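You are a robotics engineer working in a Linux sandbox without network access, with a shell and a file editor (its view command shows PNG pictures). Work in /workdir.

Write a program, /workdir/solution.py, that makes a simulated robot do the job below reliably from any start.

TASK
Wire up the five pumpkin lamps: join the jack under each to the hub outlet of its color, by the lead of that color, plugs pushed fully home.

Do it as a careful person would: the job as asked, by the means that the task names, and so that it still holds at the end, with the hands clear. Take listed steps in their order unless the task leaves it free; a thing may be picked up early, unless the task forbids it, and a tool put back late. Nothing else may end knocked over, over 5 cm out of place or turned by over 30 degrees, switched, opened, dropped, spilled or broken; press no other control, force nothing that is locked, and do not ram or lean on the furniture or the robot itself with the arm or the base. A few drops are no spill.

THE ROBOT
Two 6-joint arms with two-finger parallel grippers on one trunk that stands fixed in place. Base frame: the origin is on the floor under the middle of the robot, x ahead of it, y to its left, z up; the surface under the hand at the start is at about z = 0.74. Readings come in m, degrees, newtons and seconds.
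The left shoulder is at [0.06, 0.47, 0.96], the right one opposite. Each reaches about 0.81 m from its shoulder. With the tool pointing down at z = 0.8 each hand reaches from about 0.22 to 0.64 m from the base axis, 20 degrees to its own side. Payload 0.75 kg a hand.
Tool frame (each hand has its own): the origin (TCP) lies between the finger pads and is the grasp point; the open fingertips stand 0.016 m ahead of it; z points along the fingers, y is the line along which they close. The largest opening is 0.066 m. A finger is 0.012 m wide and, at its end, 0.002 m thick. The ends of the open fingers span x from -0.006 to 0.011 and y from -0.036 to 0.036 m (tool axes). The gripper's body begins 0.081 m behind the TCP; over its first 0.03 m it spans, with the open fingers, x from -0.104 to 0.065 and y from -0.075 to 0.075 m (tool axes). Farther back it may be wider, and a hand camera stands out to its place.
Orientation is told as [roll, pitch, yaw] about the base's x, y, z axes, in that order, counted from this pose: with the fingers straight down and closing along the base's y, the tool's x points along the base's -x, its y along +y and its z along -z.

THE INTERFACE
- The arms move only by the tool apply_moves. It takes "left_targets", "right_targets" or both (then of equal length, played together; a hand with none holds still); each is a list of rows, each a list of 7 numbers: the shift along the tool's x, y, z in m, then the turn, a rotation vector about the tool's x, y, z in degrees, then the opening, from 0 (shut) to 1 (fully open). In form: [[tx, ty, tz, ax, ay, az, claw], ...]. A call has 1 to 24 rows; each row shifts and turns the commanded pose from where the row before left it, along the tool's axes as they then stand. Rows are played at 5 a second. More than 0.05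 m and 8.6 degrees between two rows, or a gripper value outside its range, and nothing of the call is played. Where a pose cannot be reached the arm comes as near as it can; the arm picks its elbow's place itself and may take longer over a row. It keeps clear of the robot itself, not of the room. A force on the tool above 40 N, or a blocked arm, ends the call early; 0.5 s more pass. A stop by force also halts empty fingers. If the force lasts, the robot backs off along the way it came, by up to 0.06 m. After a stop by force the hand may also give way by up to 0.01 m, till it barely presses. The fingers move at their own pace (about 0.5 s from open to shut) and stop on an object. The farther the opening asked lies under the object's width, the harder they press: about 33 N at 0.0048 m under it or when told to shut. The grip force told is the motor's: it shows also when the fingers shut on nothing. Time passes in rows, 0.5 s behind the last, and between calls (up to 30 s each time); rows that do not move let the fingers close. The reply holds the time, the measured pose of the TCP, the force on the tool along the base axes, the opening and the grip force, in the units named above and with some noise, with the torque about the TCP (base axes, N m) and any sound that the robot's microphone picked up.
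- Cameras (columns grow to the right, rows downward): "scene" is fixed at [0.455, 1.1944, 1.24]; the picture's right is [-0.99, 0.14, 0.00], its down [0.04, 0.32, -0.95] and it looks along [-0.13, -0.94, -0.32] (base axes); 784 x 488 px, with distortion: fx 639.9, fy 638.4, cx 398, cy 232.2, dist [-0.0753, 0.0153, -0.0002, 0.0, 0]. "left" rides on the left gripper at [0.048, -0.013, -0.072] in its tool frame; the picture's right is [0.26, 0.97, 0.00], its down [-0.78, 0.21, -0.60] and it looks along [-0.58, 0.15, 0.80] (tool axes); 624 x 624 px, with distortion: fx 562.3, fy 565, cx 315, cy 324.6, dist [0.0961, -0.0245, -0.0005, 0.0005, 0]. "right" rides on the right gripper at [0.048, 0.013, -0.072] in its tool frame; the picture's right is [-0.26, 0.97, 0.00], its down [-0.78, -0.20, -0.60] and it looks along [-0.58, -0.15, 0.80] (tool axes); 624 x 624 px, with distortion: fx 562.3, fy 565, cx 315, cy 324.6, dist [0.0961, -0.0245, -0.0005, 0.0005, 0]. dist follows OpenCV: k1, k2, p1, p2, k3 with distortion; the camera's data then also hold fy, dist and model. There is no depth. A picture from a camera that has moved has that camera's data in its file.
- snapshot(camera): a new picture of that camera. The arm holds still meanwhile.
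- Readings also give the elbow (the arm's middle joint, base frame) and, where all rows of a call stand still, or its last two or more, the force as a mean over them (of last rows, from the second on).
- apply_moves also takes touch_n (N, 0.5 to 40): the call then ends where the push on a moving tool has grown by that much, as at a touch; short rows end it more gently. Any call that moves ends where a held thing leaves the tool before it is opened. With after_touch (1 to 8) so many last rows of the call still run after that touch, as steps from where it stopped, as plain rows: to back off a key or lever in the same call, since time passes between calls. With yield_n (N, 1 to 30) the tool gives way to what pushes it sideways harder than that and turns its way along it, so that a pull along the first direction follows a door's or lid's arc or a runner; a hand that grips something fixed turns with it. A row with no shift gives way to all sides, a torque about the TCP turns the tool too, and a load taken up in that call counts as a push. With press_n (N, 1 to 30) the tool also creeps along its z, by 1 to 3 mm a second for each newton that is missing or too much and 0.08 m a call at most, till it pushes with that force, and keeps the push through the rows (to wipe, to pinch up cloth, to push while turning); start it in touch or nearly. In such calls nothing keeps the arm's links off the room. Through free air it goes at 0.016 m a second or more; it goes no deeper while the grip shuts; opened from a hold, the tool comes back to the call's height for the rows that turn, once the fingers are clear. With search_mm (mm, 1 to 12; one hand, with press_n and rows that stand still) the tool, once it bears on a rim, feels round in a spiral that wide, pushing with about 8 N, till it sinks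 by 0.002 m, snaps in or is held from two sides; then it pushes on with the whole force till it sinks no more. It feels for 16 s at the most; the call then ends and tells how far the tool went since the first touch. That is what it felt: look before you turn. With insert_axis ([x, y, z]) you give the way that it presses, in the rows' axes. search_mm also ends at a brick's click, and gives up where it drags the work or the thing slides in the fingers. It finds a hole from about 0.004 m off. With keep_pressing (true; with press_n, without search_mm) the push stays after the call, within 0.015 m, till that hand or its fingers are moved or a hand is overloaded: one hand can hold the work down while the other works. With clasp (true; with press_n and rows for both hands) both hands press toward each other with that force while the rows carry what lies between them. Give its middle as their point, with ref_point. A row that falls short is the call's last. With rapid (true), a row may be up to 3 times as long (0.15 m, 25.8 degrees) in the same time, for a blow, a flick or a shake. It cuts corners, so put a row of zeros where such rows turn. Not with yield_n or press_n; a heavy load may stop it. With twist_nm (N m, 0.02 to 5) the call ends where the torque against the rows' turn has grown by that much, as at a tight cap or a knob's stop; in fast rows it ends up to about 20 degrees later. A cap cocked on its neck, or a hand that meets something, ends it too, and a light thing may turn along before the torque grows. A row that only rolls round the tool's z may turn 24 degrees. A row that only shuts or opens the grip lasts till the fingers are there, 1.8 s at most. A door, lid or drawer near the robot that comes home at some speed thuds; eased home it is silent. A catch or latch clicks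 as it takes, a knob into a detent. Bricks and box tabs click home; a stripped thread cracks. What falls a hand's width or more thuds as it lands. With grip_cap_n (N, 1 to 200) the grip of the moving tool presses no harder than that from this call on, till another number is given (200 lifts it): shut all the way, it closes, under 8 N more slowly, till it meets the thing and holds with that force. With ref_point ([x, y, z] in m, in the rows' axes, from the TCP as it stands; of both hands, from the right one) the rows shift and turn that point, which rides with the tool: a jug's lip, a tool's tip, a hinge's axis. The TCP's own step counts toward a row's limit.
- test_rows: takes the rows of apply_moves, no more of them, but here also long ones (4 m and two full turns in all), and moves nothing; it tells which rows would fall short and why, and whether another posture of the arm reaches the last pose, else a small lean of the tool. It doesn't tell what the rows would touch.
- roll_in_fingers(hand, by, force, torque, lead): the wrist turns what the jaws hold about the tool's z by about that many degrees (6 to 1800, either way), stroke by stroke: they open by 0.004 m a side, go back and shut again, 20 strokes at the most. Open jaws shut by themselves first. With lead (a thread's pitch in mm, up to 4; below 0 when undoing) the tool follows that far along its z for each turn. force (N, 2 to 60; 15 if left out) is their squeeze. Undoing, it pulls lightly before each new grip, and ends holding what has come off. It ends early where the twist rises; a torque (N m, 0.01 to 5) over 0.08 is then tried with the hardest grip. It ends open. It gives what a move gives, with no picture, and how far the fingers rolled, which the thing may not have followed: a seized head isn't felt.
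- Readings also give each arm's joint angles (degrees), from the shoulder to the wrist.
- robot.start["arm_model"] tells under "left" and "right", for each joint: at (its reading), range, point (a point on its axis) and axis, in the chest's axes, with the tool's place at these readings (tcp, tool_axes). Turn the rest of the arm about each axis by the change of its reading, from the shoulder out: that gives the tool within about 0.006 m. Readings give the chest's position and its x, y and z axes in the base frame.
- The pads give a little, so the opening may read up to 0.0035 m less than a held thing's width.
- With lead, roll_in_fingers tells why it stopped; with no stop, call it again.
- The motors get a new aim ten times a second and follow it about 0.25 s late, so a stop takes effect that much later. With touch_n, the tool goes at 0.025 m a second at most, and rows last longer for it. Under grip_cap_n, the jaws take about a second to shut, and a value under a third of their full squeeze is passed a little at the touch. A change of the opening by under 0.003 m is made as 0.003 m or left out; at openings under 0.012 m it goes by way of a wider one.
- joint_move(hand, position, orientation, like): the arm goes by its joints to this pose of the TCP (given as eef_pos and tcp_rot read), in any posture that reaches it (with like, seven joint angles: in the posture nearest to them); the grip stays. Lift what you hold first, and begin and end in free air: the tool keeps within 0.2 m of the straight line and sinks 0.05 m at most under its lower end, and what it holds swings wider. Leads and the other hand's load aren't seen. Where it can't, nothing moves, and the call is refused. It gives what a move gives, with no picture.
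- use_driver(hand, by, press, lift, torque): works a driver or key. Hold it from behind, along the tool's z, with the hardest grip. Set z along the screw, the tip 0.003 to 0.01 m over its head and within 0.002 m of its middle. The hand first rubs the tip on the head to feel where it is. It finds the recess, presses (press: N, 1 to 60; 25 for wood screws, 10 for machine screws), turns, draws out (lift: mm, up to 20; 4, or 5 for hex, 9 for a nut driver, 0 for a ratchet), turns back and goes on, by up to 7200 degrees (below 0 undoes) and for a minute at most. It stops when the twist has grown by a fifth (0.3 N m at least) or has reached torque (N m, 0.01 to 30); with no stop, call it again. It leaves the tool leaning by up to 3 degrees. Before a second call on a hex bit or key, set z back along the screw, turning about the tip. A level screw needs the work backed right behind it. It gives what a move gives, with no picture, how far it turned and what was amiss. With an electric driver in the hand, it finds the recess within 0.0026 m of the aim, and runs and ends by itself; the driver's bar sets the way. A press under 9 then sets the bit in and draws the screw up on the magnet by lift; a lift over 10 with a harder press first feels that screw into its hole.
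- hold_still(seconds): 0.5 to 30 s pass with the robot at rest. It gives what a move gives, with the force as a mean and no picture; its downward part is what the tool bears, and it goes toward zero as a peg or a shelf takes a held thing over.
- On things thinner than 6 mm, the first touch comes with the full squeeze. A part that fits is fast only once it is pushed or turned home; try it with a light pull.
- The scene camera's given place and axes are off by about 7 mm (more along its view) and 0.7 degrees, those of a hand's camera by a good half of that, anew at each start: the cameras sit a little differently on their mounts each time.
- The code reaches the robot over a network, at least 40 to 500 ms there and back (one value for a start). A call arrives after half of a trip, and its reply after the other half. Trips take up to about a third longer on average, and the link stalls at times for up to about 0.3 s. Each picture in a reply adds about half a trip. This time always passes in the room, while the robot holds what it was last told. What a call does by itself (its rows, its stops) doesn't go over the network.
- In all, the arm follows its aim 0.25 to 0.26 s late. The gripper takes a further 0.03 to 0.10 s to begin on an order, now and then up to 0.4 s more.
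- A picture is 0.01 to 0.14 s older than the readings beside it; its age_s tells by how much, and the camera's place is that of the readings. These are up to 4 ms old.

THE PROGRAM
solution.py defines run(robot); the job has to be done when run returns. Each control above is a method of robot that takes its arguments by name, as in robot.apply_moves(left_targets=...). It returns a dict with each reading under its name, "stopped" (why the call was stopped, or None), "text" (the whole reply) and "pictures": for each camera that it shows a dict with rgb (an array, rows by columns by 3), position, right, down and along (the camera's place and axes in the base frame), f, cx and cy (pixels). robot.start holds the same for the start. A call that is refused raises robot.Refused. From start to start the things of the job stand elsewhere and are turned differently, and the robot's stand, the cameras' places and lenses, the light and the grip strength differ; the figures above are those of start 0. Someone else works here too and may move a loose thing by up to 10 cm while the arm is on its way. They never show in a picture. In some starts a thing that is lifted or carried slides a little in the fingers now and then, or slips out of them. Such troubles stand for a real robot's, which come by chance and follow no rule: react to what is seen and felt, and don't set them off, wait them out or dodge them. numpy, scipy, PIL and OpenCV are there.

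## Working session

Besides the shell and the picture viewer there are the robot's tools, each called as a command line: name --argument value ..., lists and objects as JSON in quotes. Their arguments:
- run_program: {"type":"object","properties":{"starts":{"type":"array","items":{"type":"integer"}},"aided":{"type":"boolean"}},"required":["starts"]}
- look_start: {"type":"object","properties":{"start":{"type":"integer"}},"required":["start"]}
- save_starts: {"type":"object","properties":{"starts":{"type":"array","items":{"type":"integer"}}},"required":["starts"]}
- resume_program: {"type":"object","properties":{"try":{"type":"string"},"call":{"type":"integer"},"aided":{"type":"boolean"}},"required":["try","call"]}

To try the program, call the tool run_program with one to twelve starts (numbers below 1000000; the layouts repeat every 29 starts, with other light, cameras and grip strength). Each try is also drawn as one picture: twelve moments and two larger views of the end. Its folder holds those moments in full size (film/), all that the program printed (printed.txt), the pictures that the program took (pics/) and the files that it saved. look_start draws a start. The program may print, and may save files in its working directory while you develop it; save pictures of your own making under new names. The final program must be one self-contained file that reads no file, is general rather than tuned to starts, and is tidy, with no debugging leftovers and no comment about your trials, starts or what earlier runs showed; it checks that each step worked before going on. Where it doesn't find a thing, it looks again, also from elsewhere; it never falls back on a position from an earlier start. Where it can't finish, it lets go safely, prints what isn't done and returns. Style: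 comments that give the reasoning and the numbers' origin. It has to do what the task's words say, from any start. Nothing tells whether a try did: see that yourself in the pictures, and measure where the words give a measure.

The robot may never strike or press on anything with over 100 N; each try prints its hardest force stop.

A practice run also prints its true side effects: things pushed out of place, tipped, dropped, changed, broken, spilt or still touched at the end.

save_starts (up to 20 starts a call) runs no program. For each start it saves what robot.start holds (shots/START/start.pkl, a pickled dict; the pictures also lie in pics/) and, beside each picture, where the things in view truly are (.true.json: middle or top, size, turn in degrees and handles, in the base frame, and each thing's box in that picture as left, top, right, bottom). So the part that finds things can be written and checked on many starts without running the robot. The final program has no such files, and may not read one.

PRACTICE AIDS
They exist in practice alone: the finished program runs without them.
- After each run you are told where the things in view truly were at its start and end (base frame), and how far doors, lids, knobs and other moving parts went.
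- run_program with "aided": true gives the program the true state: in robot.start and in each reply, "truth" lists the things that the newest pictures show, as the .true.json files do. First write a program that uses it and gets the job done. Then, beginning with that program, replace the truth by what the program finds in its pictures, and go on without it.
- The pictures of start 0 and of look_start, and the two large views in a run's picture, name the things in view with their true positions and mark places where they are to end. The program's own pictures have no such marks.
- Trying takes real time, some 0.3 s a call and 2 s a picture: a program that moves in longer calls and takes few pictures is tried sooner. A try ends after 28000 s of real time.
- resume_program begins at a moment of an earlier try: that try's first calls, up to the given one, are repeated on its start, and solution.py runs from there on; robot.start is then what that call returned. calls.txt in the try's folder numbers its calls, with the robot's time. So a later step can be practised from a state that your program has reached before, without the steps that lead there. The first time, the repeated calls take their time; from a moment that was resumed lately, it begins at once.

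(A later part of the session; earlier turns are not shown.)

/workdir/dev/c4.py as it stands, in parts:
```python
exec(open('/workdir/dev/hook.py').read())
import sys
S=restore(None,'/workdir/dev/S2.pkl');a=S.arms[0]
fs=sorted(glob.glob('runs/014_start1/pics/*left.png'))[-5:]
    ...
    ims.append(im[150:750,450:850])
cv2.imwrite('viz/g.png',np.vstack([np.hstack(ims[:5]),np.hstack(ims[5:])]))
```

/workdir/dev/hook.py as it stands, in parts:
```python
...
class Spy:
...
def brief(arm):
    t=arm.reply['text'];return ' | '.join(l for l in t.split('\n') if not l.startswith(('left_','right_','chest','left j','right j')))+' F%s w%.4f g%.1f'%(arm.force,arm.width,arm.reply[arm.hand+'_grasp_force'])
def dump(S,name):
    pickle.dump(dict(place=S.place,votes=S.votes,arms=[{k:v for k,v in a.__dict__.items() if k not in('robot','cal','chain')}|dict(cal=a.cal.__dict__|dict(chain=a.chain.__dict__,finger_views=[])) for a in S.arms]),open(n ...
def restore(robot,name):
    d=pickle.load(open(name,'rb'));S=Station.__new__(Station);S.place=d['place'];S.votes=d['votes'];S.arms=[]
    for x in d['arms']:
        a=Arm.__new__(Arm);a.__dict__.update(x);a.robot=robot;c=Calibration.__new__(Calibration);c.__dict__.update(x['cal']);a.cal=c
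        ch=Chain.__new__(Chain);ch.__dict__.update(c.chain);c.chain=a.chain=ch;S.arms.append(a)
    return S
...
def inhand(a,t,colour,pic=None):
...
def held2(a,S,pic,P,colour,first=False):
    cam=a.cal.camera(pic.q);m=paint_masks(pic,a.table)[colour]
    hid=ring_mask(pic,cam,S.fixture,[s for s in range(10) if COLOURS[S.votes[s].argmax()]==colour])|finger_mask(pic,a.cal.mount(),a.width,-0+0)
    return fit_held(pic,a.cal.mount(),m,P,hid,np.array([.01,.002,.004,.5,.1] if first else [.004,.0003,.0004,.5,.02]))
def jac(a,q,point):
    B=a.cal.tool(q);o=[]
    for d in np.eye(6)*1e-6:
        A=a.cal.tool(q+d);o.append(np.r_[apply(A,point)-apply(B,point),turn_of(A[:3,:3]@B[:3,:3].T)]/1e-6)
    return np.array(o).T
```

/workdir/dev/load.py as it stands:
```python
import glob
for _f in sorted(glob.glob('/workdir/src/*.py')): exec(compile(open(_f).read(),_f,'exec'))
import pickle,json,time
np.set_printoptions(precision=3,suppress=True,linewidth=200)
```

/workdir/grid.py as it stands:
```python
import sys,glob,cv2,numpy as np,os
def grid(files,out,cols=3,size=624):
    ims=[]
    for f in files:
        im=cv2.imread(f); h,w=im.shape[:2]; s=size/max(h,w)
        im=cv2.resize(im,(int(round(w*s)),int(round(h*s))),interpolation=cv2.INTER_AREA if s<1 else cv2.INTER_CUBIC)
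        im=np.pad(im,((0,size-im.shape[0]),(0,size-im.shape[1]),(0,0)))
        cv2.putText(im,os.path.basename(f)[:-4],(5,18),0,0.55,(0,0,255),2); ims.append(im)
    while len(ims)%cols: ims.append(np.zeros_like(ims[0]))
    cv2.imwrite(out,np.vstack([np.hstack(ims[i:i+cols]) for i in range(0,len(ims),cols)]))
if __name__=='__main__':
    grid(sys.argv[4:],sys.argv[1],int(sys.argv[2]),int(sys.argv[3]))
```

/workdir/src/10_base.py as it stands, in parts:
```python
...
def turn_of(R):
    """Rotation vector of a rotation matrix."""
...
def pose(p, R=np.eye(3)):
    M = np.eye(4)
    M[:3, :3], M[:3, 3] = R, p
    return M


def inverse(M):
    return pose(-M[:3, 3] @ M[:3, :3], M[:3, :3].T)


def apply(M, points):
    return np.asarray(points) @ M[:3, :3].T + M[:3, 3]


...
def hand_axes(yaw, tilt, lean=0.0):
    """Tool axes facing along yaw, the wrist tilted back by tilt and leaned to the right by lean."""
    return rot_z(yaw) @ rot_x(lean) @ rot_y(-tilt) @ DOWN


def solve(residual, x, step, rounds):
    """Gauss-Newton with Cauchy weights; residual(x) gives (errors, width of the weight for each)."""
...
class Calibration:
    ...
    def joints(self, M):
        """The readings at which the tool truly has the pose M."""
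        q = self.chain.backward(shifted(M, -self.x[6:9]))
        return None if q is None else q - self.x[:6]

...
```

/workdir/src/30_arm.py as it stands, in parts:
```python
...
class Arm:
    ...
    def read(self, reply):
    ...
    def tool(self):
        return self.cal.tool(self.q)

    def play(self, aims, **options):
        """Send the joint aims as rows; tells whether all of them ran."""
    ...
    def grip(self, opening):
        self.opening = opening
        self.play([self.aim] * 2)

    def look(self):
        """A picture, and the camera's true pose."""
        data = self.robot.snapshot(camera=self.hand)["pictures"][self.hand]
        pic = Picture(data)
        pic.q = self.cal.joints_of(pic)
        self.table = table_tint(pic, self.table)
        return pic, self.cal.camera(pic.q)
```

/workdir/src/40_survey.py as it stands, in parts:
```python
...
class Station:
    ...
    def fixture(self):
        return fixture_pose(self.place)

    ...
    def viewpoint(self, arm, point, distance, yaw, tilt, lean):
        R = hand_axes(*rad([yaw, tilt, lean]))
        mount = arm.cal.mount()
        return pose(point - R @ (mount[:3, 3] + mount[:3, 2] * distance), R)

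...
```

```bash
cd /workdir; cat > crop.py <<'E'
import sys,cv2,numpy as np
# crop.py cols files...  : in-hand crops
cols=int(sys.argv[1]);ims=[]
for f in sys.argv[2:]:
    im=cv2.imread(f);im=np.uint8(255*(im/255)**0.7)[60:400,190:450];im=cv2.resize(im,None,fx=1.5,fy=1.5,interpolation=cv2.INTER_CUBIC)
    cv2.putText(im,f.split('/')[-1][:-4],(3,15),0,0.5,(0,0,255),1);ims.append(im)
while len(ims)%cols:ims.append(ims[0]*0)
cv2.imwrite('viz/g.png',np.vstack([np.hstack(ims[i:i+cols]) for i in range(0,len(ims),cols)]))
E
python3 crop.py 4 $(ls runs/015_start1/pics/*.png | tail -8); head -12 runs/015_start1/printed.txt
```

```text
inhand [-3.256 -0.265 -0.551] [0.942 0.612] 0.68
near tip [-29.5  -0.1   8.6] [-0.4 -0.1  0.2] [-0.15  0.17 -0.35  0.15 -0.66  0.21] time: 103.4 F[-2.1  4.7  1.1] w0.0110 g32.9 [0.06, 0.04, 0.01]
(8, 0) tip [-7.4 -4.1  0.2] [-0.5  0.1 -0.1] [-0.32 -0.09  0.27 -0.22 -0.54  0.28] time: 106.2 F[-4.2  5.1  2.1] w0.0110 g33.2 [-0.11, -0.03, -0.02]
(8, 1) tip [-6.8 -0.   0.4] [ 0.  -0.1  0.1] [-0.35 -0.14  0.41 -0.2  -0.75  0.2 ] time: 109.1 F[-3.6  3.3  1.7] w0.0110 g33.1 [0.01, -0.06, 0.03]
calls 5
0 tip [-6.3 -0.5  0.2] [-0.1  0.1  0. ] [-0.34 -0.    0.28 -0.5  -0.55  0.44] time: 110.0 F[-5.   6.2  0.9] w0.0110 g32.4 [-0.01, -0.04, 0.0]
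1 tip [-4.6  0.6  0.2] [-0.1  0.1  0.2] [-0.28  0.    0.31 -0.52 -0.65  0.36] time: 110.8 F[-5.   4.6  1.9] w0.0110 g33.2 [0.02, 0.0, 0.03]
2 tip [-3.   0.5 -0.1] [-0.1  0.1  0.1] [-0.21  0.03  0.2  -0.46 -0.48  0.42] time: 111.7 F[-4.1  5.4  1.3] w0.0110 g33.3 [0.03, -0.02, 0.1]
3 tip [-2.1 -0.5 -0.7] [-0.2  0.   0.1] [-0.28 -0.09  0.24 -0.25 -0.42  0.08] time: 112.5 F[-3.6  5.   1.9] w0.0110 g33.5 [-0.03, -0.04, 0.03]
4 tip [-1.  -0.2 -0.4] [-0.1  0.1 -0. ] [-0.3  -0.12  0.26 -0.47 -0.38  0.38] time: 113.4 F[-4.1  5.   1.8] w0.0110 g32.9 [-0.04, -0.05, 0.02]
5 tip [-1.  -0.2 -0.5] [-0.1  0.2 -0.1] [-0.41 -0.1   0.17 -0.58 -0.44  0.42] time: 114.2 F[-5.6  6.1  1.7] w0.0110 g33.4 [-0.07, -0.04, 0.01]
6 tip [-0.6 -0.2 -0.2] [ 0.1  0.1 -0.1] [-0.69 -0.22  0.16 -0.75 -0.55  0.41] time: 115.0 F[-5.3  5.4  2.1] w0.0110 g32.8 [0.03, 0.05, 0.13]
```

View /workdir/viz/g.png

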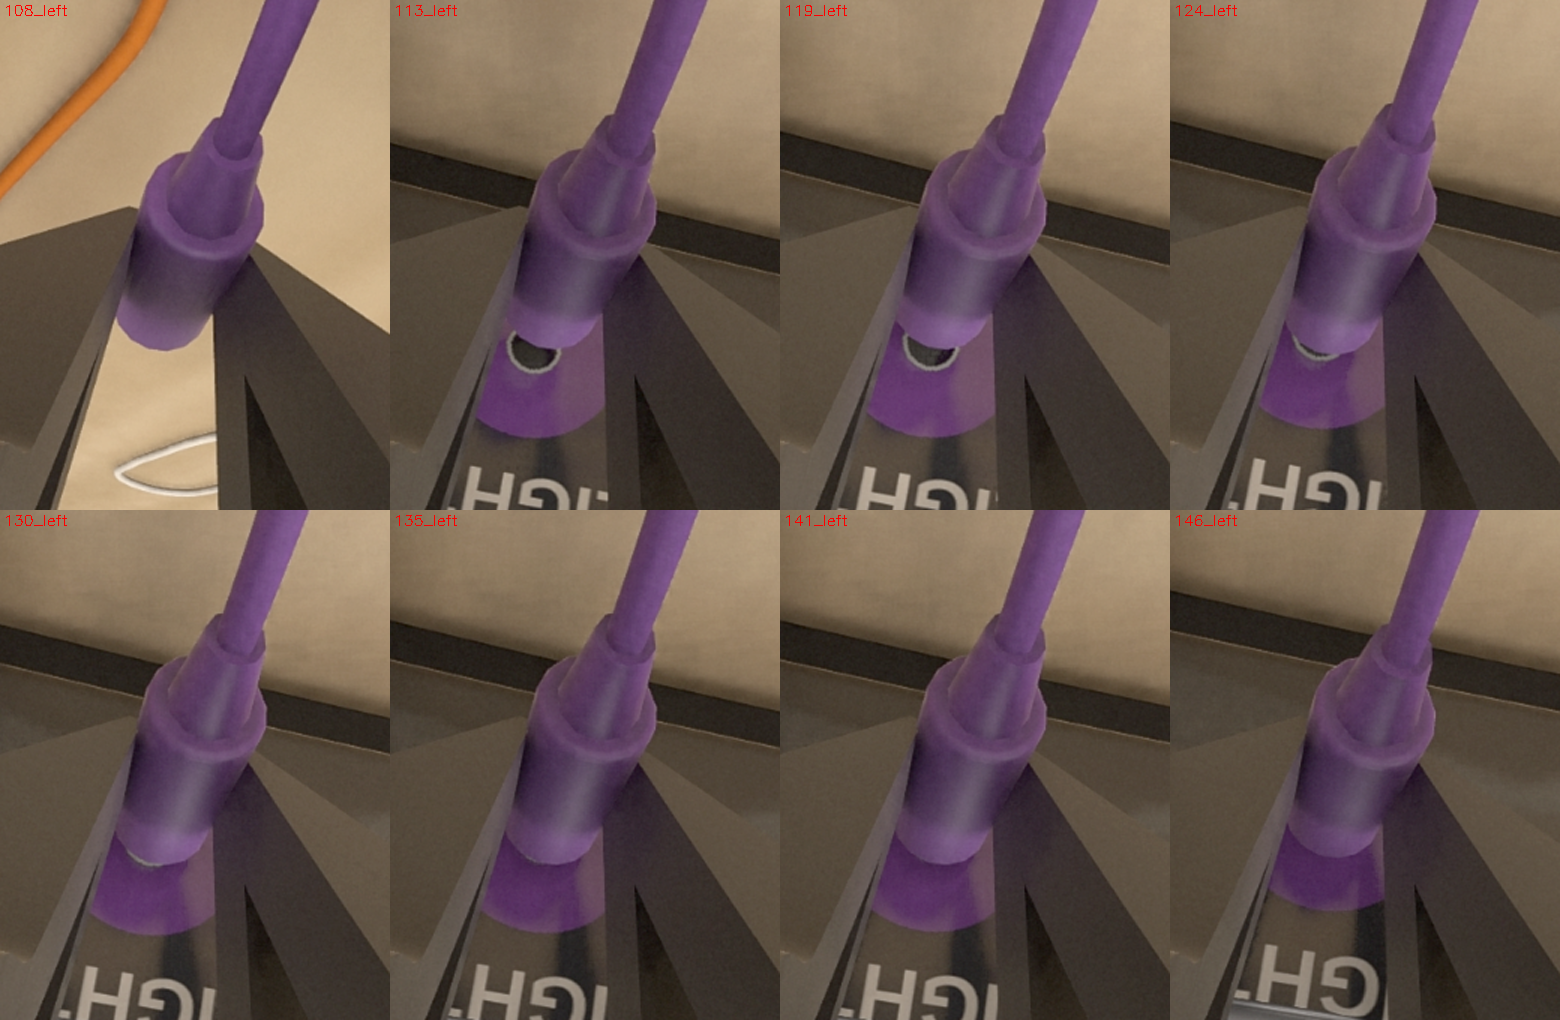

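```bash
cd /workdir; cat > solution.py <<'E'
exec(open('/workdir/dev/hook.py').read())
def run(robot):
    robot=Spy(robot);S=restore(robot,'/workdir/dev/S2.pkl');a=S.arms[0];r=S.arms[1]
    t=rad(35);P=inhand(a,t,'purple');P0=P
    J0=J=S.fixture@pose(SLOTS[2]+[-.0005,-.0001,-.00065])
    def at(d,z=0,y=0):return J@pose([d-PIN_L,y,z])@inverse(P)
    def tip():return apply(inverse(J)@a.tool@P,[PIN_L,0,0])
    def rep(s):
        E=inverse(J)@a.tool@P;print(s,'tip',np.round(tip()*1e3,1),brief(a))
    a.go(at(-0.06,0.05))
    for off in ((0.001,0),(-0.001,0),(0,0.001),(0,-0.001),(0.0017,0),(-0.0017,0),(0,0.0017),(0,-0.0017),(0.0025,0),(0,0.0025)):
        J=J0@pose([0,*off])
        a.go(at(-0.045,-0.003));pic,_=a.look();P,s=held2(a,S,pic,P,'purple',True);E=inverse(P0)@P
        print('OFF',off,(apply(E,[PIN_L,0,0])-[PIN_L,0,0])*1e3,np.degrees(turn_of(E[:3,:3])),round(s,2))
        band=[1,2.2,1.5,2,1.2,1.5];L=0.015;n=8
        goal=a.cal.joints(at(-0.007));d=goal-a.cal.joints(at(-0.007-L))
        run=np.sign(d)*np.maximum(np.abs(d),rad(band));aim=goal+a.aim-a.q-a.lead+np.sign(d)*DEAD_BAND*0.7
        for i in range(8):
            a.play([aim-run]*3+[aim-run*(1-k/n) for k in range(1,n+1)])
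            if np.linalg.norm(tip()[1:])<0.001:break
            aim=aim+(goal-a.q)*(1 if i==0 else 0.6)
        rep(i)
        K=np.array([160,220,200,30,50,30]);last=tip()[0]-0.001;ask=0.001;F=0
        for k in range(24):
            p=tip();Jm=jac(a,a.q,apply(P,[PIN_L,0,0]))
            short=np.clip(ask-(p[0]-last),-0.001,0.002) if p[0]>-0.003 else 0
            d=np.linalg.solve(Jm,np.r_[0.0012-0.7*short,-0.8*p[1:],0,0,0])+Jm[0]/K*short*2000;F+=short*2000
            last=p[0];ask=0.0012
            a.play([a.aim+d]);rep((k,round(F,1)))
            if F>11 or tip()[0]>0.0022:break
        a.look()
        a.play([a.aim-Jm[0]/K*F])
E
```

```text
(no output)
```

resume_program --try "008_start1" --call 87

```text
start 1: the program ran to its end; ended at 304 s after 193 calls; force stops 0; side effects: lp plug purple a is still touched; picture: runs/016_start1/film.png
truly, at the start (base frame, m): orange lead middle [0.301, -0.183, 0.742]; orange lead plug middle [0.275, -0.325, 0.746], turned 176.0 degrees; orange lead plug middle [0.317, -0.327, 0.746], turned 174.0 degrees; green lead middle [0.506, 0.347, 0.742]; green lead plug middle [0.442, 0.217, 0.746], turned -5.0 degrees; green lead plug middle [0.482, 0.204, 0.746], turned 156.0 degrees; white lead middle [0.461, -0.303, 0.742]; white lead plug middle [0.466, -0.159, 0.746], turned 11.0 degrees; white lead plug middle [0.507, -0.166, 0.746], turned 164.0 degrees; purple lead middle [0.338, 0.033, 0.742]; purple lead plug middle [0.345, -0.111, 0.746], turned -172.0 degrees; purple lead plug middle [0.386, -0.103, 0.746], turned -173.0 degrees; yellow lead middle [0.39, 0.261, 0.742]; yellow lead plug middle [0.377, 0.405, 0.746], turned 173.0 degrees; yellow lead plug middle [0.419, 0.403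, 0.746], turned 173.0 degrees; battery hub switch middle [0.523, -0.046, 0.802], slid to 0.012 (shut 0.0, open 0.012)
truly, at the end (base frame, m): orange lead middle [0.306, -0.182, 0.742]; orange lead plug middle [0.275, -0.325, 0.746], turned 171.0 degrees; orange lead plug middle [0.317, -0.325, 0.746], turned 165.0 degrees; green lead middle [0.506, 0.347, 0.742]; green lead plug middle [0.442, 0.217, 0.746], turned -5.0 degrees; green lead plug middle [0.482, 0.204, 0.746], turned 156.0 degrees; white lead middle [0.461, -0.303, 0.742]; white lead plug middle [0.466, -0.159, 0.746], turned 11.0 degrees; purple lead middle [0.319, 0.046, 0.747]; purple lead plug middle [0.471, 0.05, 0.771], turned -82.0 degrees; purple lead plug middle [0.381, -0.086, 0.746], turned 175.0 degrees; yellow lead middle [0.39, 0.261, 0.742]; yellow lead plug middle [0.377, 0.405, 0.746], turned 173.0 degrees; yellow lead plug middle [0.419, 0.403, 0.746], turned 173.0 degrees; battery hub switch middle [0.523, -0.046, 0.802], slid to 0.012 (shut 0.0, open 0.012)
truly, parts that move: battery hub switch slides from 0 (shut) to 12 (open) mm: 12 at the start, 12 to 12 on the way, 12 at the end
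np.float64(3.2)) tip [ 1.5 -0.2  1.3] time: 260.8 F[-5.7  3.4  3.5] w0.0110 g32.9
(9, np.float64(5.0)) tip [ 2.1 -0.2  1.2] time: 261.6 F[-8.7  4.7  5.3] w0.0110 g33.3
(10, np.float64(6.1)) tip [ 2.3 -0.3  1.1] time: 262.4 F[-13.8   8.8   6.4] w0.0110 g33.2
OFF (0.0025, 0) [-2.196  0.208  8.881] [ -0.295 -23.77    0.193] 0.92
2 tip [-7.2 -0.6 -0.3] time: 273.1 F[-6.1  5.5  2.1] w0.0110 g32.9
(0, 0) tip [-5.   0.2  0.6] time: 273.9 F[-6.5  5.8  0.8] w0.0110 g32.6
(1, 0) tip [-4.3  0.1 -0.8] time: 274.7 F[-6.1  6.7  0.7] w0.0110 g32.7
(2, 0) tip [-3.8  0.3 -0.9] time: 275.5 F[-5.7  6.7  2. ] w0.0110 g33.3
(3, 0) tip [-1.3 -1.1  0.2] time: 276.3 F[-6.3  7.   1.5] w0.0110 g32.8
(4, np.float64(-2.0)) tip [-2.6 -1.4 -0.3] time: 277.1 F[-3.6  4.2  2.5] w0.0110 g32.8
(5, np.float64(2.0)) tip [-0.5  0.4 -0.4] time: 277.9 F[-6.4  3.3  0.8] w0.0110 g32.6
(6, np.float64(0.1)) tip [-0.5  0.4 -0.4] time: 278.7 F[-5.6  5.2 -0.4] w0.0110 g33.4
(7, np.float64(2.6)) tip [-0.4 -2.1  0.9] time: 279.5 F[-7.4  4.5  0.9] w0.0110 g32.7
(8, np.float64(4.9)) tip [ 0.5 -2.5  1.1] time: 280.4 F[-6.4  2.6 -1.1] w0.0110 g32.4
(9, np.float64(5.5)) tip [ 1.7 -2.5  0.5] time: 281.1 F[-2.1 -5.3  3.5] w0.0110 g33.1
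(10, np.float64(5.4)) tip [ 1.7 -2.6  0.5] time: 281.9 F[-2.5 -6.1  4.6] w0.0110 g33.0
(11, np.float64(7.7)) tip [ 3.2 -2.5  0.4] time: 282.7 F[-2.6 -6.9  3.9] w0.0110 g33.0
OFF (0, 0.0025) [-2.373  0.194  9.089] [ -0.301 -24.525   0.178] 0.92
2 tip [-7.4 -0.5  0.4] time: 293.5 F[-6.3  7.2  0.6] w0.0110 g32.8
(0, 0) tip [-6.   0.6 -0.4] time: 294.3 F[-5.2  6.9  0.8] w0.0110 g32.9
(1, 0) tip [-5.  -0.7 -0.6] time: 295.1 F[-5.8  6.8  0.2] w0.0110 g33.3
(2, 0) tip [-4.  -0.5 -1. ] time: 295.9 F[-7.   6.6  0.7] w0.0110 g32.7
(3, 0) tip [-2.7  0.9 -0.9] time: 296.7 F[-5.2  5.4  1. ] w0.0110 g32.3
(4, np.float64(-0.1)) tip [-1.2 -0.3  1.3] time: 297.5 F[-6.5  7.7  1.4] w0.0110 g33.6
(5, np.float64(-0.8)) tip [-0.8 -0.2  0.5] time: 298.3 F[-3.3  4.5  1.8] w0.0110 g33.4
(6, np.float64(0.8)) tip [ 0.1 -0.1 -0.6] time: 299.1 F[-4.3  2.9  1.8] w0.0110 g33.1
(7, np.float64(1.4)) tip [ 0.4 -0.2 -0.6] time: 299.9 F[-9.3  8.7  0.9] w0.0110 g33.3
(8, np.float64(3.1)) tip [ 1.4 -0.4 -0.6] time: 300.7 F[-4.4  2.6  0.7] w0.0110 g32.9
(9, np.float64(3.6)) tip [ 1.9 -0.3 -0.6] time: 301.5 F[-10.8   7.3   0.9] w0.0110 g33.3
(10, np.float64(5.1)) tip [ 2.  -0.4 -0.7] time: 302.3 F[-14.1  11.    1.2] w0.0110 g32.9
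(11, np.float64(7.3)) tip [ 2.9 -0.4 -0.6] time: 303.1 F[-10.2   5.   -1.6] w0.0110 g33.0
```

```bash
cd /workdir; python3 crop.py 5 $(ls runs/016_start1/pics/*.png | tail -20 | awk 'NR%2==0'); cut -c1-80 runs/016_start1/printed.txt | grep -v 'tip \[ *-[3-9]\.'
```

```text
inhand [-3.256 -0.265 -0.551] [0.942 0.612] 0.68
OFF (0.001, 0) [ 1.397  0.676 -1.605] [0.007 0.527 0.371] 0.53
(3, 0) tip [-2.4 -0.   0. ] time: 113.1 F[-4.4  5.   1.8] w0.0110 g33.0
(4, np.float64(-1.6)) tip [-2.   0.1 -1.6] time: 113.9 F[-3.7  5.8  2. ] w0.0110
(5, np.float64(0.2)) tip [-0.6 -0.3 -0.7] time: 114.7 F[-5.   5.2  3.1] w0.0110 
(6, np.float64(-0.4)) tip [-0.5 -0.3 -0.5] time: 115.5 F[-4.8  7.2  1.4] w0.0110
(7, np.float64(2.0)) tip [-0.2 -0.3 -0.4] time: 116.3 F[-5.5  6.5 -0.2] w0.0110 
(8, np.float64(3.7)) tip [ 0.5 -0.2 -0.4] time: 117.1 F[-5.1  1.3 -0.2] w0.0110 
(9, np.float64(4.7)) tip [ 1.6 -0.3 -0.6] time: 117.9 F[-8.9  5.1  0.1] w0.0110 
(10, np.float64(5.0)) tip [ 1.8 -0.2 -0.5] time: 118.7 F[-8.8  7.2 -2.1] w0.0110
(11, np.float64(6.9)) tip [ 1.9 -0.4 -0.5] time: 119.5 F[-8.4  3.4 -0.7] w0.0110
(12, np.float64(9.0)) tip [ 3.5 -0.8  0.2] time: 120.4 F[-8.3  2.2 -2.4] w0.0110
OFF (-0.001, 0) [ 0.517 -0.056 -0.162] [-0.012 -1.601 -0.357] 0.86
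(5, np.float64(-1.8)) tip [-2.9  0.  -1.1] time: 138.9 F[-3.7  4.3  1.9] w0.0110
(6, np.float64(-0.7)) tip [-1.2  0.9 -0.5] time: 139.7 F[-4.9  4.6  2.9] w0.0110
(7, np.float64(-1.7)) tip [-1.3  1.  -0.2] time: 140.5 F[-4.8  5.5  0.7] w0.0110
(8, np.float64(0.8)) tip [-0.7  0.7 -0.1] time: 141.3 F[-6.4  7.2  0.4] w0.0110 
(9, np.float64(2.0)) tip [ 0.2  0.7 -0.4] time: 142.2 F[-6.9  6.5 -0.1] w0.0110 
(10, np.float64(2.7)) tip [ 0.9  0.8 -0.4] time: 143.0 F[-9.8 10.1  1.9] w0.0110
(11, np.float64(3.7)) tip [ 1.4  0.7 -0.4] time: 143.8 F[-11.6  10.4   1.6] w0.0
(12, np.float64(5.1)) tip [ 2.6  0.5 -0.4] time: 144.6 F[-12.6  11.7   1.6] w0.0
OFF (0, 0.001) [0.318 0.122 1.176] [-0.049 -4.53   0.019] 0.82
(3, 0) tip [-1.5 -0.1 -0.3] time: 155.8 F[-4.4  6.   1.7] w0.0110 g33.0
(4, np.float64(-0.8)) tip [-2.1 -1.2 -1. ] time: 156.7 F[-5.   5.3  1.4] w0.0110
(5, np.float64(2.7)) tip [-0.3 -0.3 -0.5] time: 157.5 F[-3.1  1.1 -0.4] w0.0110 
(6, np.float64(1.5)) tip [ 0.3 -0.2 -0.6] time: 158.3 F[-1.6  1.2  0.8] w0.0110 
(7, np.float64(2.8)) tip [-0.  -0.2 -0.6] time: 159.1 F[-7.1  4.3  1.3] w0.0110 
(8, np.float64(5.7)) tip [ 0.8 -0.1 -0.2] time: 159.9 F[-8.5  5.2 -0.8] w0.0110 
(9, np.float64(6.6)) tip [ 1.2 -0.2 -0.3] time: 160.7 F[-9.1  3.7 -1.2] w0.0110 
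(10, np.float64(8.1)) tip [ 1.2 -0.  -0.7] time: 161.5 F[-11.5   6.6  -1.3] w0.0
(11, np.float64(10.5)) tip [ 1.3 -0.2 -0.6] time: 162.3 F[-9.   2.  -2.8] w0.011
(12, np.float64(12.7)) tip [ 2.8 -0.4  0.2] time: 163.1 F[-11.9   4.1  -3. ] w0.
OFF (0, -0.001) [0.388 0.155 1.131] [-0.05  -4.776 -0.03 ] 0.77
(4, 0) tip [-1.8  1.  -0.2] time: 175.1 F[-3.7  5.4  0.5] w0.0110 g33.1
(5, np.float64(-0.1)) tip [-0.5 -0.1  0.3] time: 175.9 F[-6.3  6.3  3.3] w0.0110
(6, np.float64(-0.4)) tip [-0.4 -0.1  0.3] time: 176.7 F[-6.9  7.4  3.8] w0.0110
(7, np.float64(1.8)) tip [-0.2 -0.3  0.2] time: 177.5 F[-9.   9.   4.3] w0.0110 
(8, np.float64(3.7)) tip [ 0.9 -0.   0.4] time: 178.3 F[-8.1  7.4  3.4] w0.0110 
(9, np.float64(4.0)) tip [ 1.6 -0.4  0. ] time: 179.1 F[-12.9  10.5   5.3] w0.01
(10, np.float64(4.9)) tip [ 1.6 -0.4 -0. ] time: 179.9 F[-14.4  11.8   4.7] w0.0
(11, np.float64(7.4)) tip [ 2.8 -0.4 -0.6] time: 180.7 F[-15.4  12.8   5.8] w0.0
OFF (0.0017, 0) [-0.064  0.066  4.039] [ -0.097 -11.485  -0.258] 0.82
(2, 0) tip [-2.6  0.5 -0.4] time: 196.7 F[-3.9  4.1  1.9] w0.0110 g33.3
(3, np.float64(-0.6)) tip [-2.6 -0.2 -0.6] time: 197.5 F[-5.   6.   1.5] w0.0110
(4, np.float64(1.8)) tip [-0.5 -1.4  1.1] time: 198.3 F[-6.4  5.6  1.3] w0.0110 
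(5, np.float64(0.1)) tip [-0.3 -1.5  1.1] time: 199.1 F[-4.   2.7  1.2] w0.0110 
(6, np.float64(2.0)) tip [-0.1 -1.5  1. ] time: 199.9 F[-2.3 -2.1  0.7] w0.0110 
(7, np.float64(4.0)) tip [ 1.4 -1.6  0.7] time: 200.7 F[-3.2 -1.1  2.9] w0.0110 
(8, np.float64(3.5)) tip [ 1.7 -1.6  0.1] time: 201.7 F[-3.9 -4.3  5.6] w0.0110 
(9, np.float64(5.3)) tip [ 1.8 -1.7 -0.3] time: 202.5 F[-5.7 -0.1  3.6] w0.0110 
(10, np.float64(7.5)) tip [ 1.9 -1.6 -0.8] time: 203.3 F[-6.7 -0.6  2.8] w0.0110
(11, np.float64(9.6)) tip [ 2.5 -1.8 -1. ] time: 204.1 F[-6.6 -4.8  1.3] w0.0110
OFF (-0.0017, 0) [-0.732  0.015  5.639] [ -0.116 -14.965  -0.338] 0.82
(3, 0) tip [-1.8 -0.5  0.4] time: 220.9 F[-5.7  5.   0.6] w0.0110 g33.3
(4, np.float64(-0.2)) tip [-0.6 -0.7  0.1] time: 221.7 F[-6.2  6.5  1.5] w0.0110
(5, np.float64(-0.2)) tip [-0.6 -0.7 -0. ] time: 222.5 F[-7.2  7.3  3.7] w0.0110
(6, np.float64(2.0)) tip [-0.5 -0.7 -0.1] time: 223.3 F[-9.3  7.9  1.6] w0.0110 
(7, np.float64(4.3)) tip [-0.6 -0.8 -0.1] time: 224.1 F[-7.   1.8  2.2] w0.0110 
(8, np.float64(6.9)) tip [-0.5 -0.8 -0.1] time: 224.9 F[-8.6  1.8  4.5] w0.0110 
(9, np.float64(9.0)) tip [-0.5 -0.9 -0.2] time: 225.7 F[-11.5   2.8   3.9] w0.01
(10, np.float64(11.5)) tip [-0.6 -1.  -1.6] time: 226.5 F[-11.1  -0.9   2.9] w0.
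OFF (0, 0.0017) [-1.44   0.268  6.984] [ -0.249 -18.042   0.351] 0.89
(2, 0) tip [-2.8 -0.7 -0.1] time: 236.8 F[-5.5  6.8  0.6] w0.0110 g32.6
(5, np.float64(-1.8)) tip [-2.5  0.  -0.9] time: 239.2 F[-2.3  2.6  0.6] w0.0110
(6, np.float64(-1.0)) tip [-1.1  0.8 -0.3] time: 240.1 F[-5.8  4.7  0.6] w0.0110
(7, np.float64(-1.3)) tip [-1.2  0.5 -0.2] time: 240.8 F[-6.1  5.8  1.3] w0.0110
(8, np.float64(1.1)) tip [-0.5  0.3 -0.5] time: 241.6 F[-8.1  6.4 -0.3] w0.0110 
(9, np.float64(2.3)) tip [ 0.5  0.4 -0.4] time: 242.4 F[-9.9  8.3 -0.3] w0.0110 
(10, np.float64(2.7)) tip [ 0.9 -0.  -0.6] time: 243.2 F[-9.8  8.6 -0.5] w0.0110
(11, np.float64(4.1)) tip [ 1.7  0.4 -0.5] time: 244.1 F[-11.3   7.9   0.1] w0.0
(12, np.float64(5.1)) tip [ 1.8  0.3 -0.7] time: 244.8 F[-15.1  10.4   0.3] w0.0
(13, np.float64(7.3)) tip [ 2.5  0.1 -0.5] time: 245.7 F[-11.1   4.7  -3.2] w0.0
OFF (0, -0.0017) [-1.127  0.07   6.815] [ -0.151 -18.297  -0.279] 0.86
(3, 0) tip [-1.9 -0.1 -1.3] time: 256.8 F[-5.1  6.6  1.1] w0.0110 g33.2
(4, np.float64(-0.2)) tip [-0.6  0.2 -0.3] time: 257.5 F[-6.   6.4  1.6] w0.0110
(5, np.float64(-0.4)) tip [-0.7  0.4 -0.4] time: 258.3 F[-4.7  6.3  1.3] w0.0110
(6, np.float64(2.2)) tip [ 0.8 -0.3  1.2] time: 259.2 F[-5.6  5.2  2. ] w0.0110 
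(7, np.float64(1.6)) tip [ 1.2 -0.3  1.2] time: 260.0 F[-4.6  3.5  3.8] w0.0110 
(8, np.float64(3.2)) tip [ 1.5 -0.2  1.3] time: 260.8 F[-5.7  3.4  3.5] w0.0110 
(9, np.float64(5.0)) tip [ 2.1 -0.2  1.2] time: 261.6 F[-8.7  4.7  5.3] w0.0110 
(10, np.float64(6.1)) tip [ 2.3 -0.3  1.1] time: 262.4 F[-13.8   8.8   6.4] w0.0
OFF (0.0025, 0) [-2.196  0.208  8.881] [ -0.295 -23.77    0.193] 0.92
(3, 0) tip [-1.3 -1.1  0.2] time: 276.3 F[-6.3  7.   1.5] w0.0110 g32.8
(4, np.float64(-2.0)) tip [-2.6 -1.4 -0.3] time: 277.1 F[-3.6  4.2  2.5] w0.0110
(5, np.float64(2.0)) tip [-0.5  0.4 -0.4] time: 277.9 F[-6.4  3.3  0.8] w0.0110 
(6, np.float64(0.1)) tip [-0.5  0.4 -0.4] time: 278.7 F[-5.6  5.2 -0.4] w0.0110 
(7, np.float64(2.6)) tip [-0.4 -2.1  0.9] time: 279.5 F[-7.4  4.5  0.9] w0.0110 
(8, np.float64(4.9)) tip [ 0.5 -2.5  1.1] time: 280.4 F[-6.4  2.6 -1.1] w0.0110 
(9, np.float64(5.5)) tip [ 1.7 -2.5  0.5] time: 281.1 F[-2.1 -5.3  3.5] w0.0110 
(10, np.float64(5.4)) tip [ 1.7 -2.6  0.5] time: 281.9 F[-2.5 -6.1  4.6] w0.0110
(11, np.float64(7.7)) tip [ 3.2 -2.5  0.4] time: 282.7 F[-2.6 -6.9  3.9] w0.0110
OFF (0, 0.0025) [-2.373  0.194  9.089] [ -0.301 -24.525   0.178] 0.92
(3, 0) tip [-2.7  0.9 -0.9] time: 296.7 F[-5.2  5.4  1. ] w0.0110 g32.3
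(4, np.float64(-0.1)) tip [-1.2 -0.3  1.3] time: 297.5 F[-6.5  7.7  1.4] w0.0110
(5, np.float64(-0.8)) tip [-0.8 -0.2  0.5] time: 298.3 F[-3.3  4.5  1.8] w0.0110
(6, np.float64(0.8)) tip [ 0.1 -0.1 -0.6] time: 299.1 F[-4.3  2.9  1.8] w0.0110 
(7, np.float64(1.4)) tip [ 0.4 -0.2 -0.6] time: 299.9 F[-9.3  8.7  0.9] w0.0110 
(8, np.float64(3.1)) tip [ 1.4 -0.4 -0.6] time: 300.7 F[-4.4  2.6  0.7] w0.0110 
(9, np.float64(3.6)) tip [ 1.9 -0.3 -0.6] time: 301.5 F[-10.8   7.3   0.9] w0.01
(10, np.float64(5.1)) tip [ 2.  -0.4 -0.7] time: 302.3 F[-14.1  11.    1.2] w0.0
(11, np.float64(7.3)) tip [ 2.9 -0.4 -0.6] time: 303.1 F[-10.2   5.   -1.6] w0.0
```

View /workdir/viz/g.png

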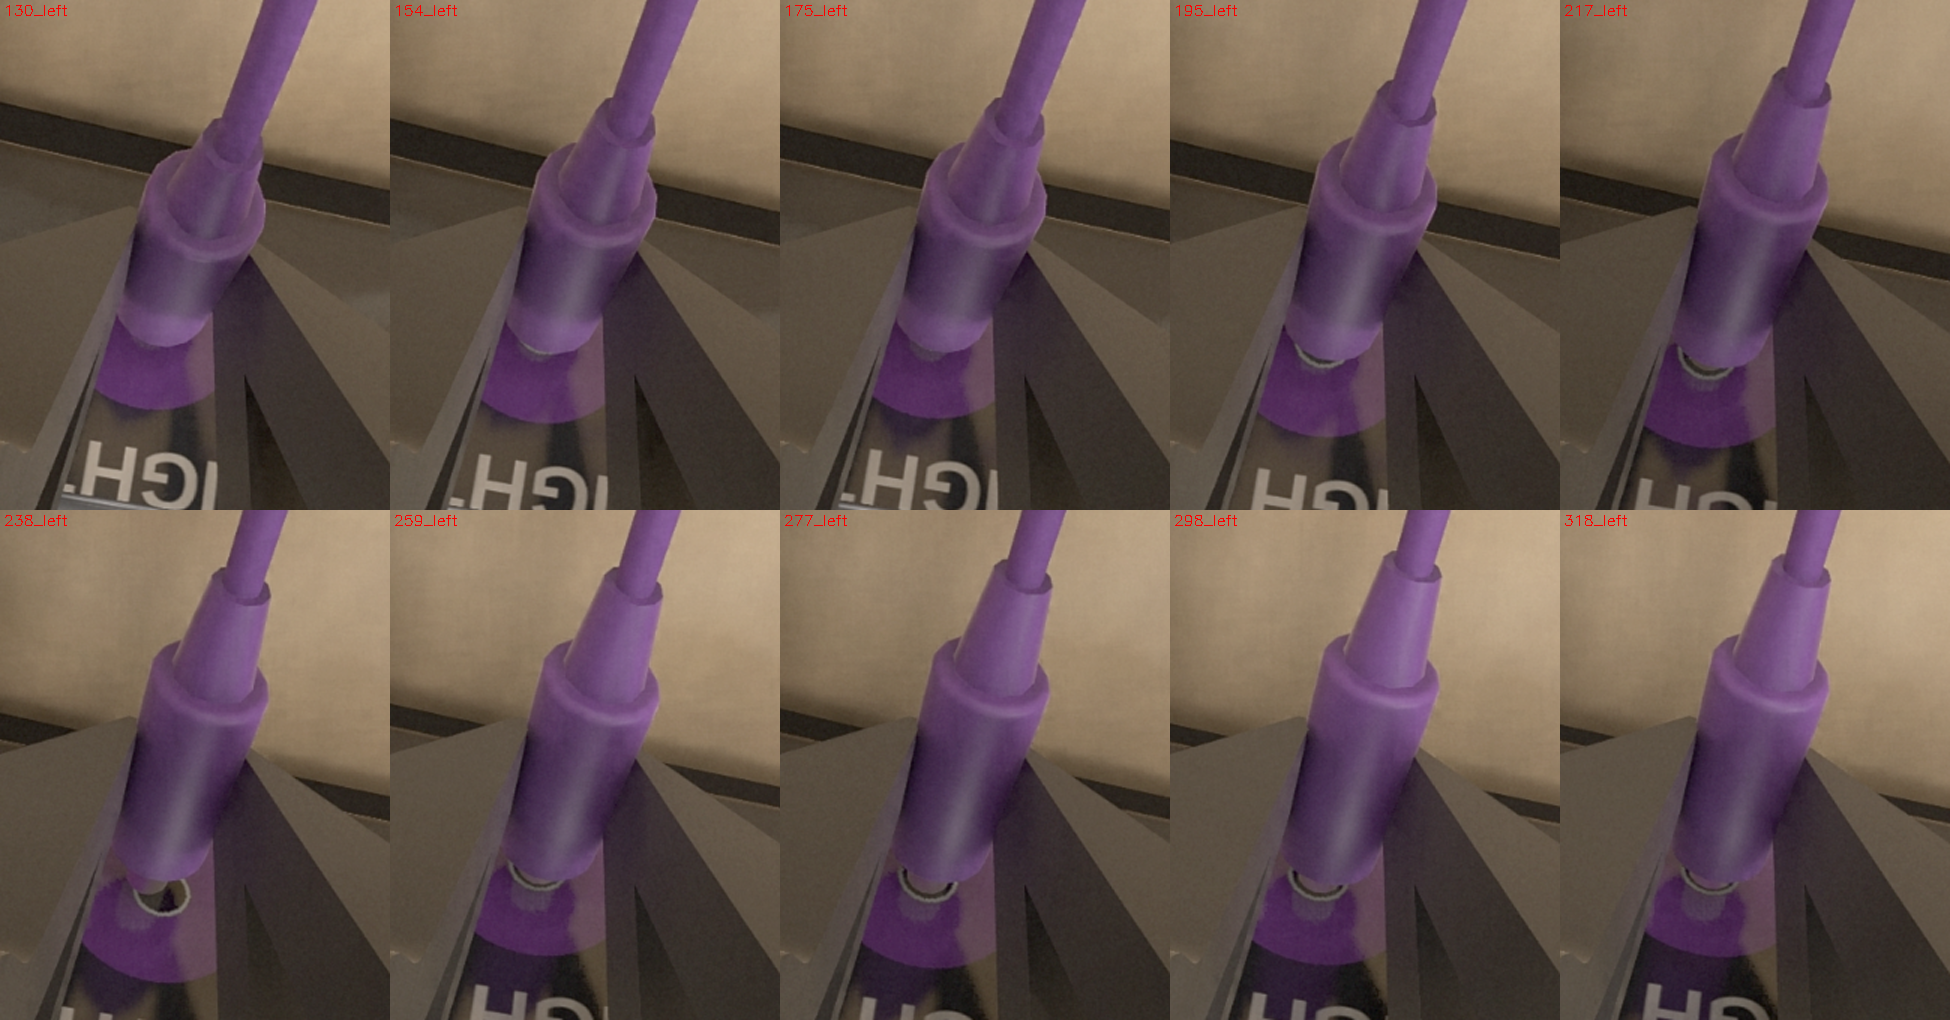

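```bash
cd /workdir; cat > solution.py <<'E'
exec(open('/workdir/dev/hook.py').read())
def run(robot):
    robot=Spy(robot);S=restore(robot,'/workdir/dev/S1.pkl');a=S.arms[0];r=S.arms[1];log=[]
    c=np.array([0.40,0.16,1.06])
    M=S.viewpoint(r,c+[0,0,0.10],0.40,62,52,0);print(M[:3,3],np.degrees(r.cal.joints(M)))
    r.go(M)
    for yaw in range(-180,90,22):
        T=pose(c-[0,0,0.10],hand_axes(rad(yaw),0));q=a.cal.joints(T)
        if q is None or abs(q[5])>rad(170):continue
        a.go(T,opening=0.024);a.grip(0.024)
        pic,cam=r.look();log.append((pic.__dict__,cam,a.tool))
    pickle.dump(log,open('log.pkl','wb'))
E
```

```text
(no output)
```

resume_program --try "007_start1" --call 70

```text
start 1: the program ran to its end; ended at 126 s after 41 calls; force stops 0; side effects: none; picture: runs/017_start1/film.png
truly, at the start (base frame, m): orange lead middle [0.301, -0.183, 0.742]; orange lead plug middle [0.275, -0.325, 0.746], turned 176.0 degrees; orange lead plug middle [0.317, -0.327, 0.746], turned 174.0 degrees; green lead middle [0.506, 0.347, 0.742]; green lead plug middle [0.442, 0.217, 0.746], turned -5.0 degrees; green lead plug middle [0.482, 0.204, 0.746], turned 156.0 degrees; white lead middle [0.461, -0.303, 0.742]; white lead plug middle [0.466, -0.159, 0.746], turned 11.0 degrees; white lead plug middle [0.507, -0.166, 0.746], turned 164.0 degrees; purple lead middle [0.338, 0.033, 0.742]; purple lead plug middle [0.345, -0.111, 0.746], turned -172.0 degrees; purple lead plug middle [0.386, -0.103, 0.746], turned -173.0 degrees; yellow lead middle [0.39, 0.261, 0.742]; yellow lead plug middle [0.377, 0.405, 0.746], turned 173.0 degrees; yellow lead plug middle [0.419, 0.403, 0.746], turned 173.0 degrees; battery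 hub switch middle [0.523, -0.046, 0.802], slid to 0.012 (shut 0.0, open 0.012)
truly, at the end (base frame, m): orange lead middle [0.301, -0.183, 0.742]; orange lead plug middle [0.275, -0.325, 0.746], turned 176.0 degrees; orange lead plug middle [0.317, -0.327, 0.746], turned 174.0 degrees; green lead middle [0.506, 0.347, 0.742]; green lead plug middle [0.442, 0.217, 0.746], turned -5.0 degrees; green lead plug middle [0.482, 0.204, 0.746], turned 156.0 degrees; white lead middle [0.461, -0.303, 0.742]; white lead plug middle [0.466, -0.159, 0.746], turned 11.0 degrees; purple lead middle [0.338, 0.033, 0.742]; purple lead plug middle [0.345, -0.111, 0.746], turned -172.0 degrees; purple lead plug middle [0.386, -0.103, 0.746], turned -173.0 degrees; yellow lead middle [0.39, 0.261, 0.742]; yellow lead plug middle [0.377, 0.405, 0.746], turned 173.0 degrees; yellow lead plug middle [0.419, 0.403, 0.746], turned 173.0 degrees; battery hub switch middle [0.523, -0.046, 0.802], slid to 0.012 (shut 0.0, open 0.012)
truly, parts that move: battery hub switch slides from 0 (shut) to 12 (open) mm: 12 at the start, 12 to 12 on the way, 12 at the end
[ 0.21  -0.084  1.174] [ 73.481 -17.984 101.224 -12.483  46.129  18.255]
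```

```bash
cd /workdir; python3 grid.py viz/g.png 4 480 $(ls runs/017_start1/pics/*right.png | tail -12)
```

```text
(no output)
```

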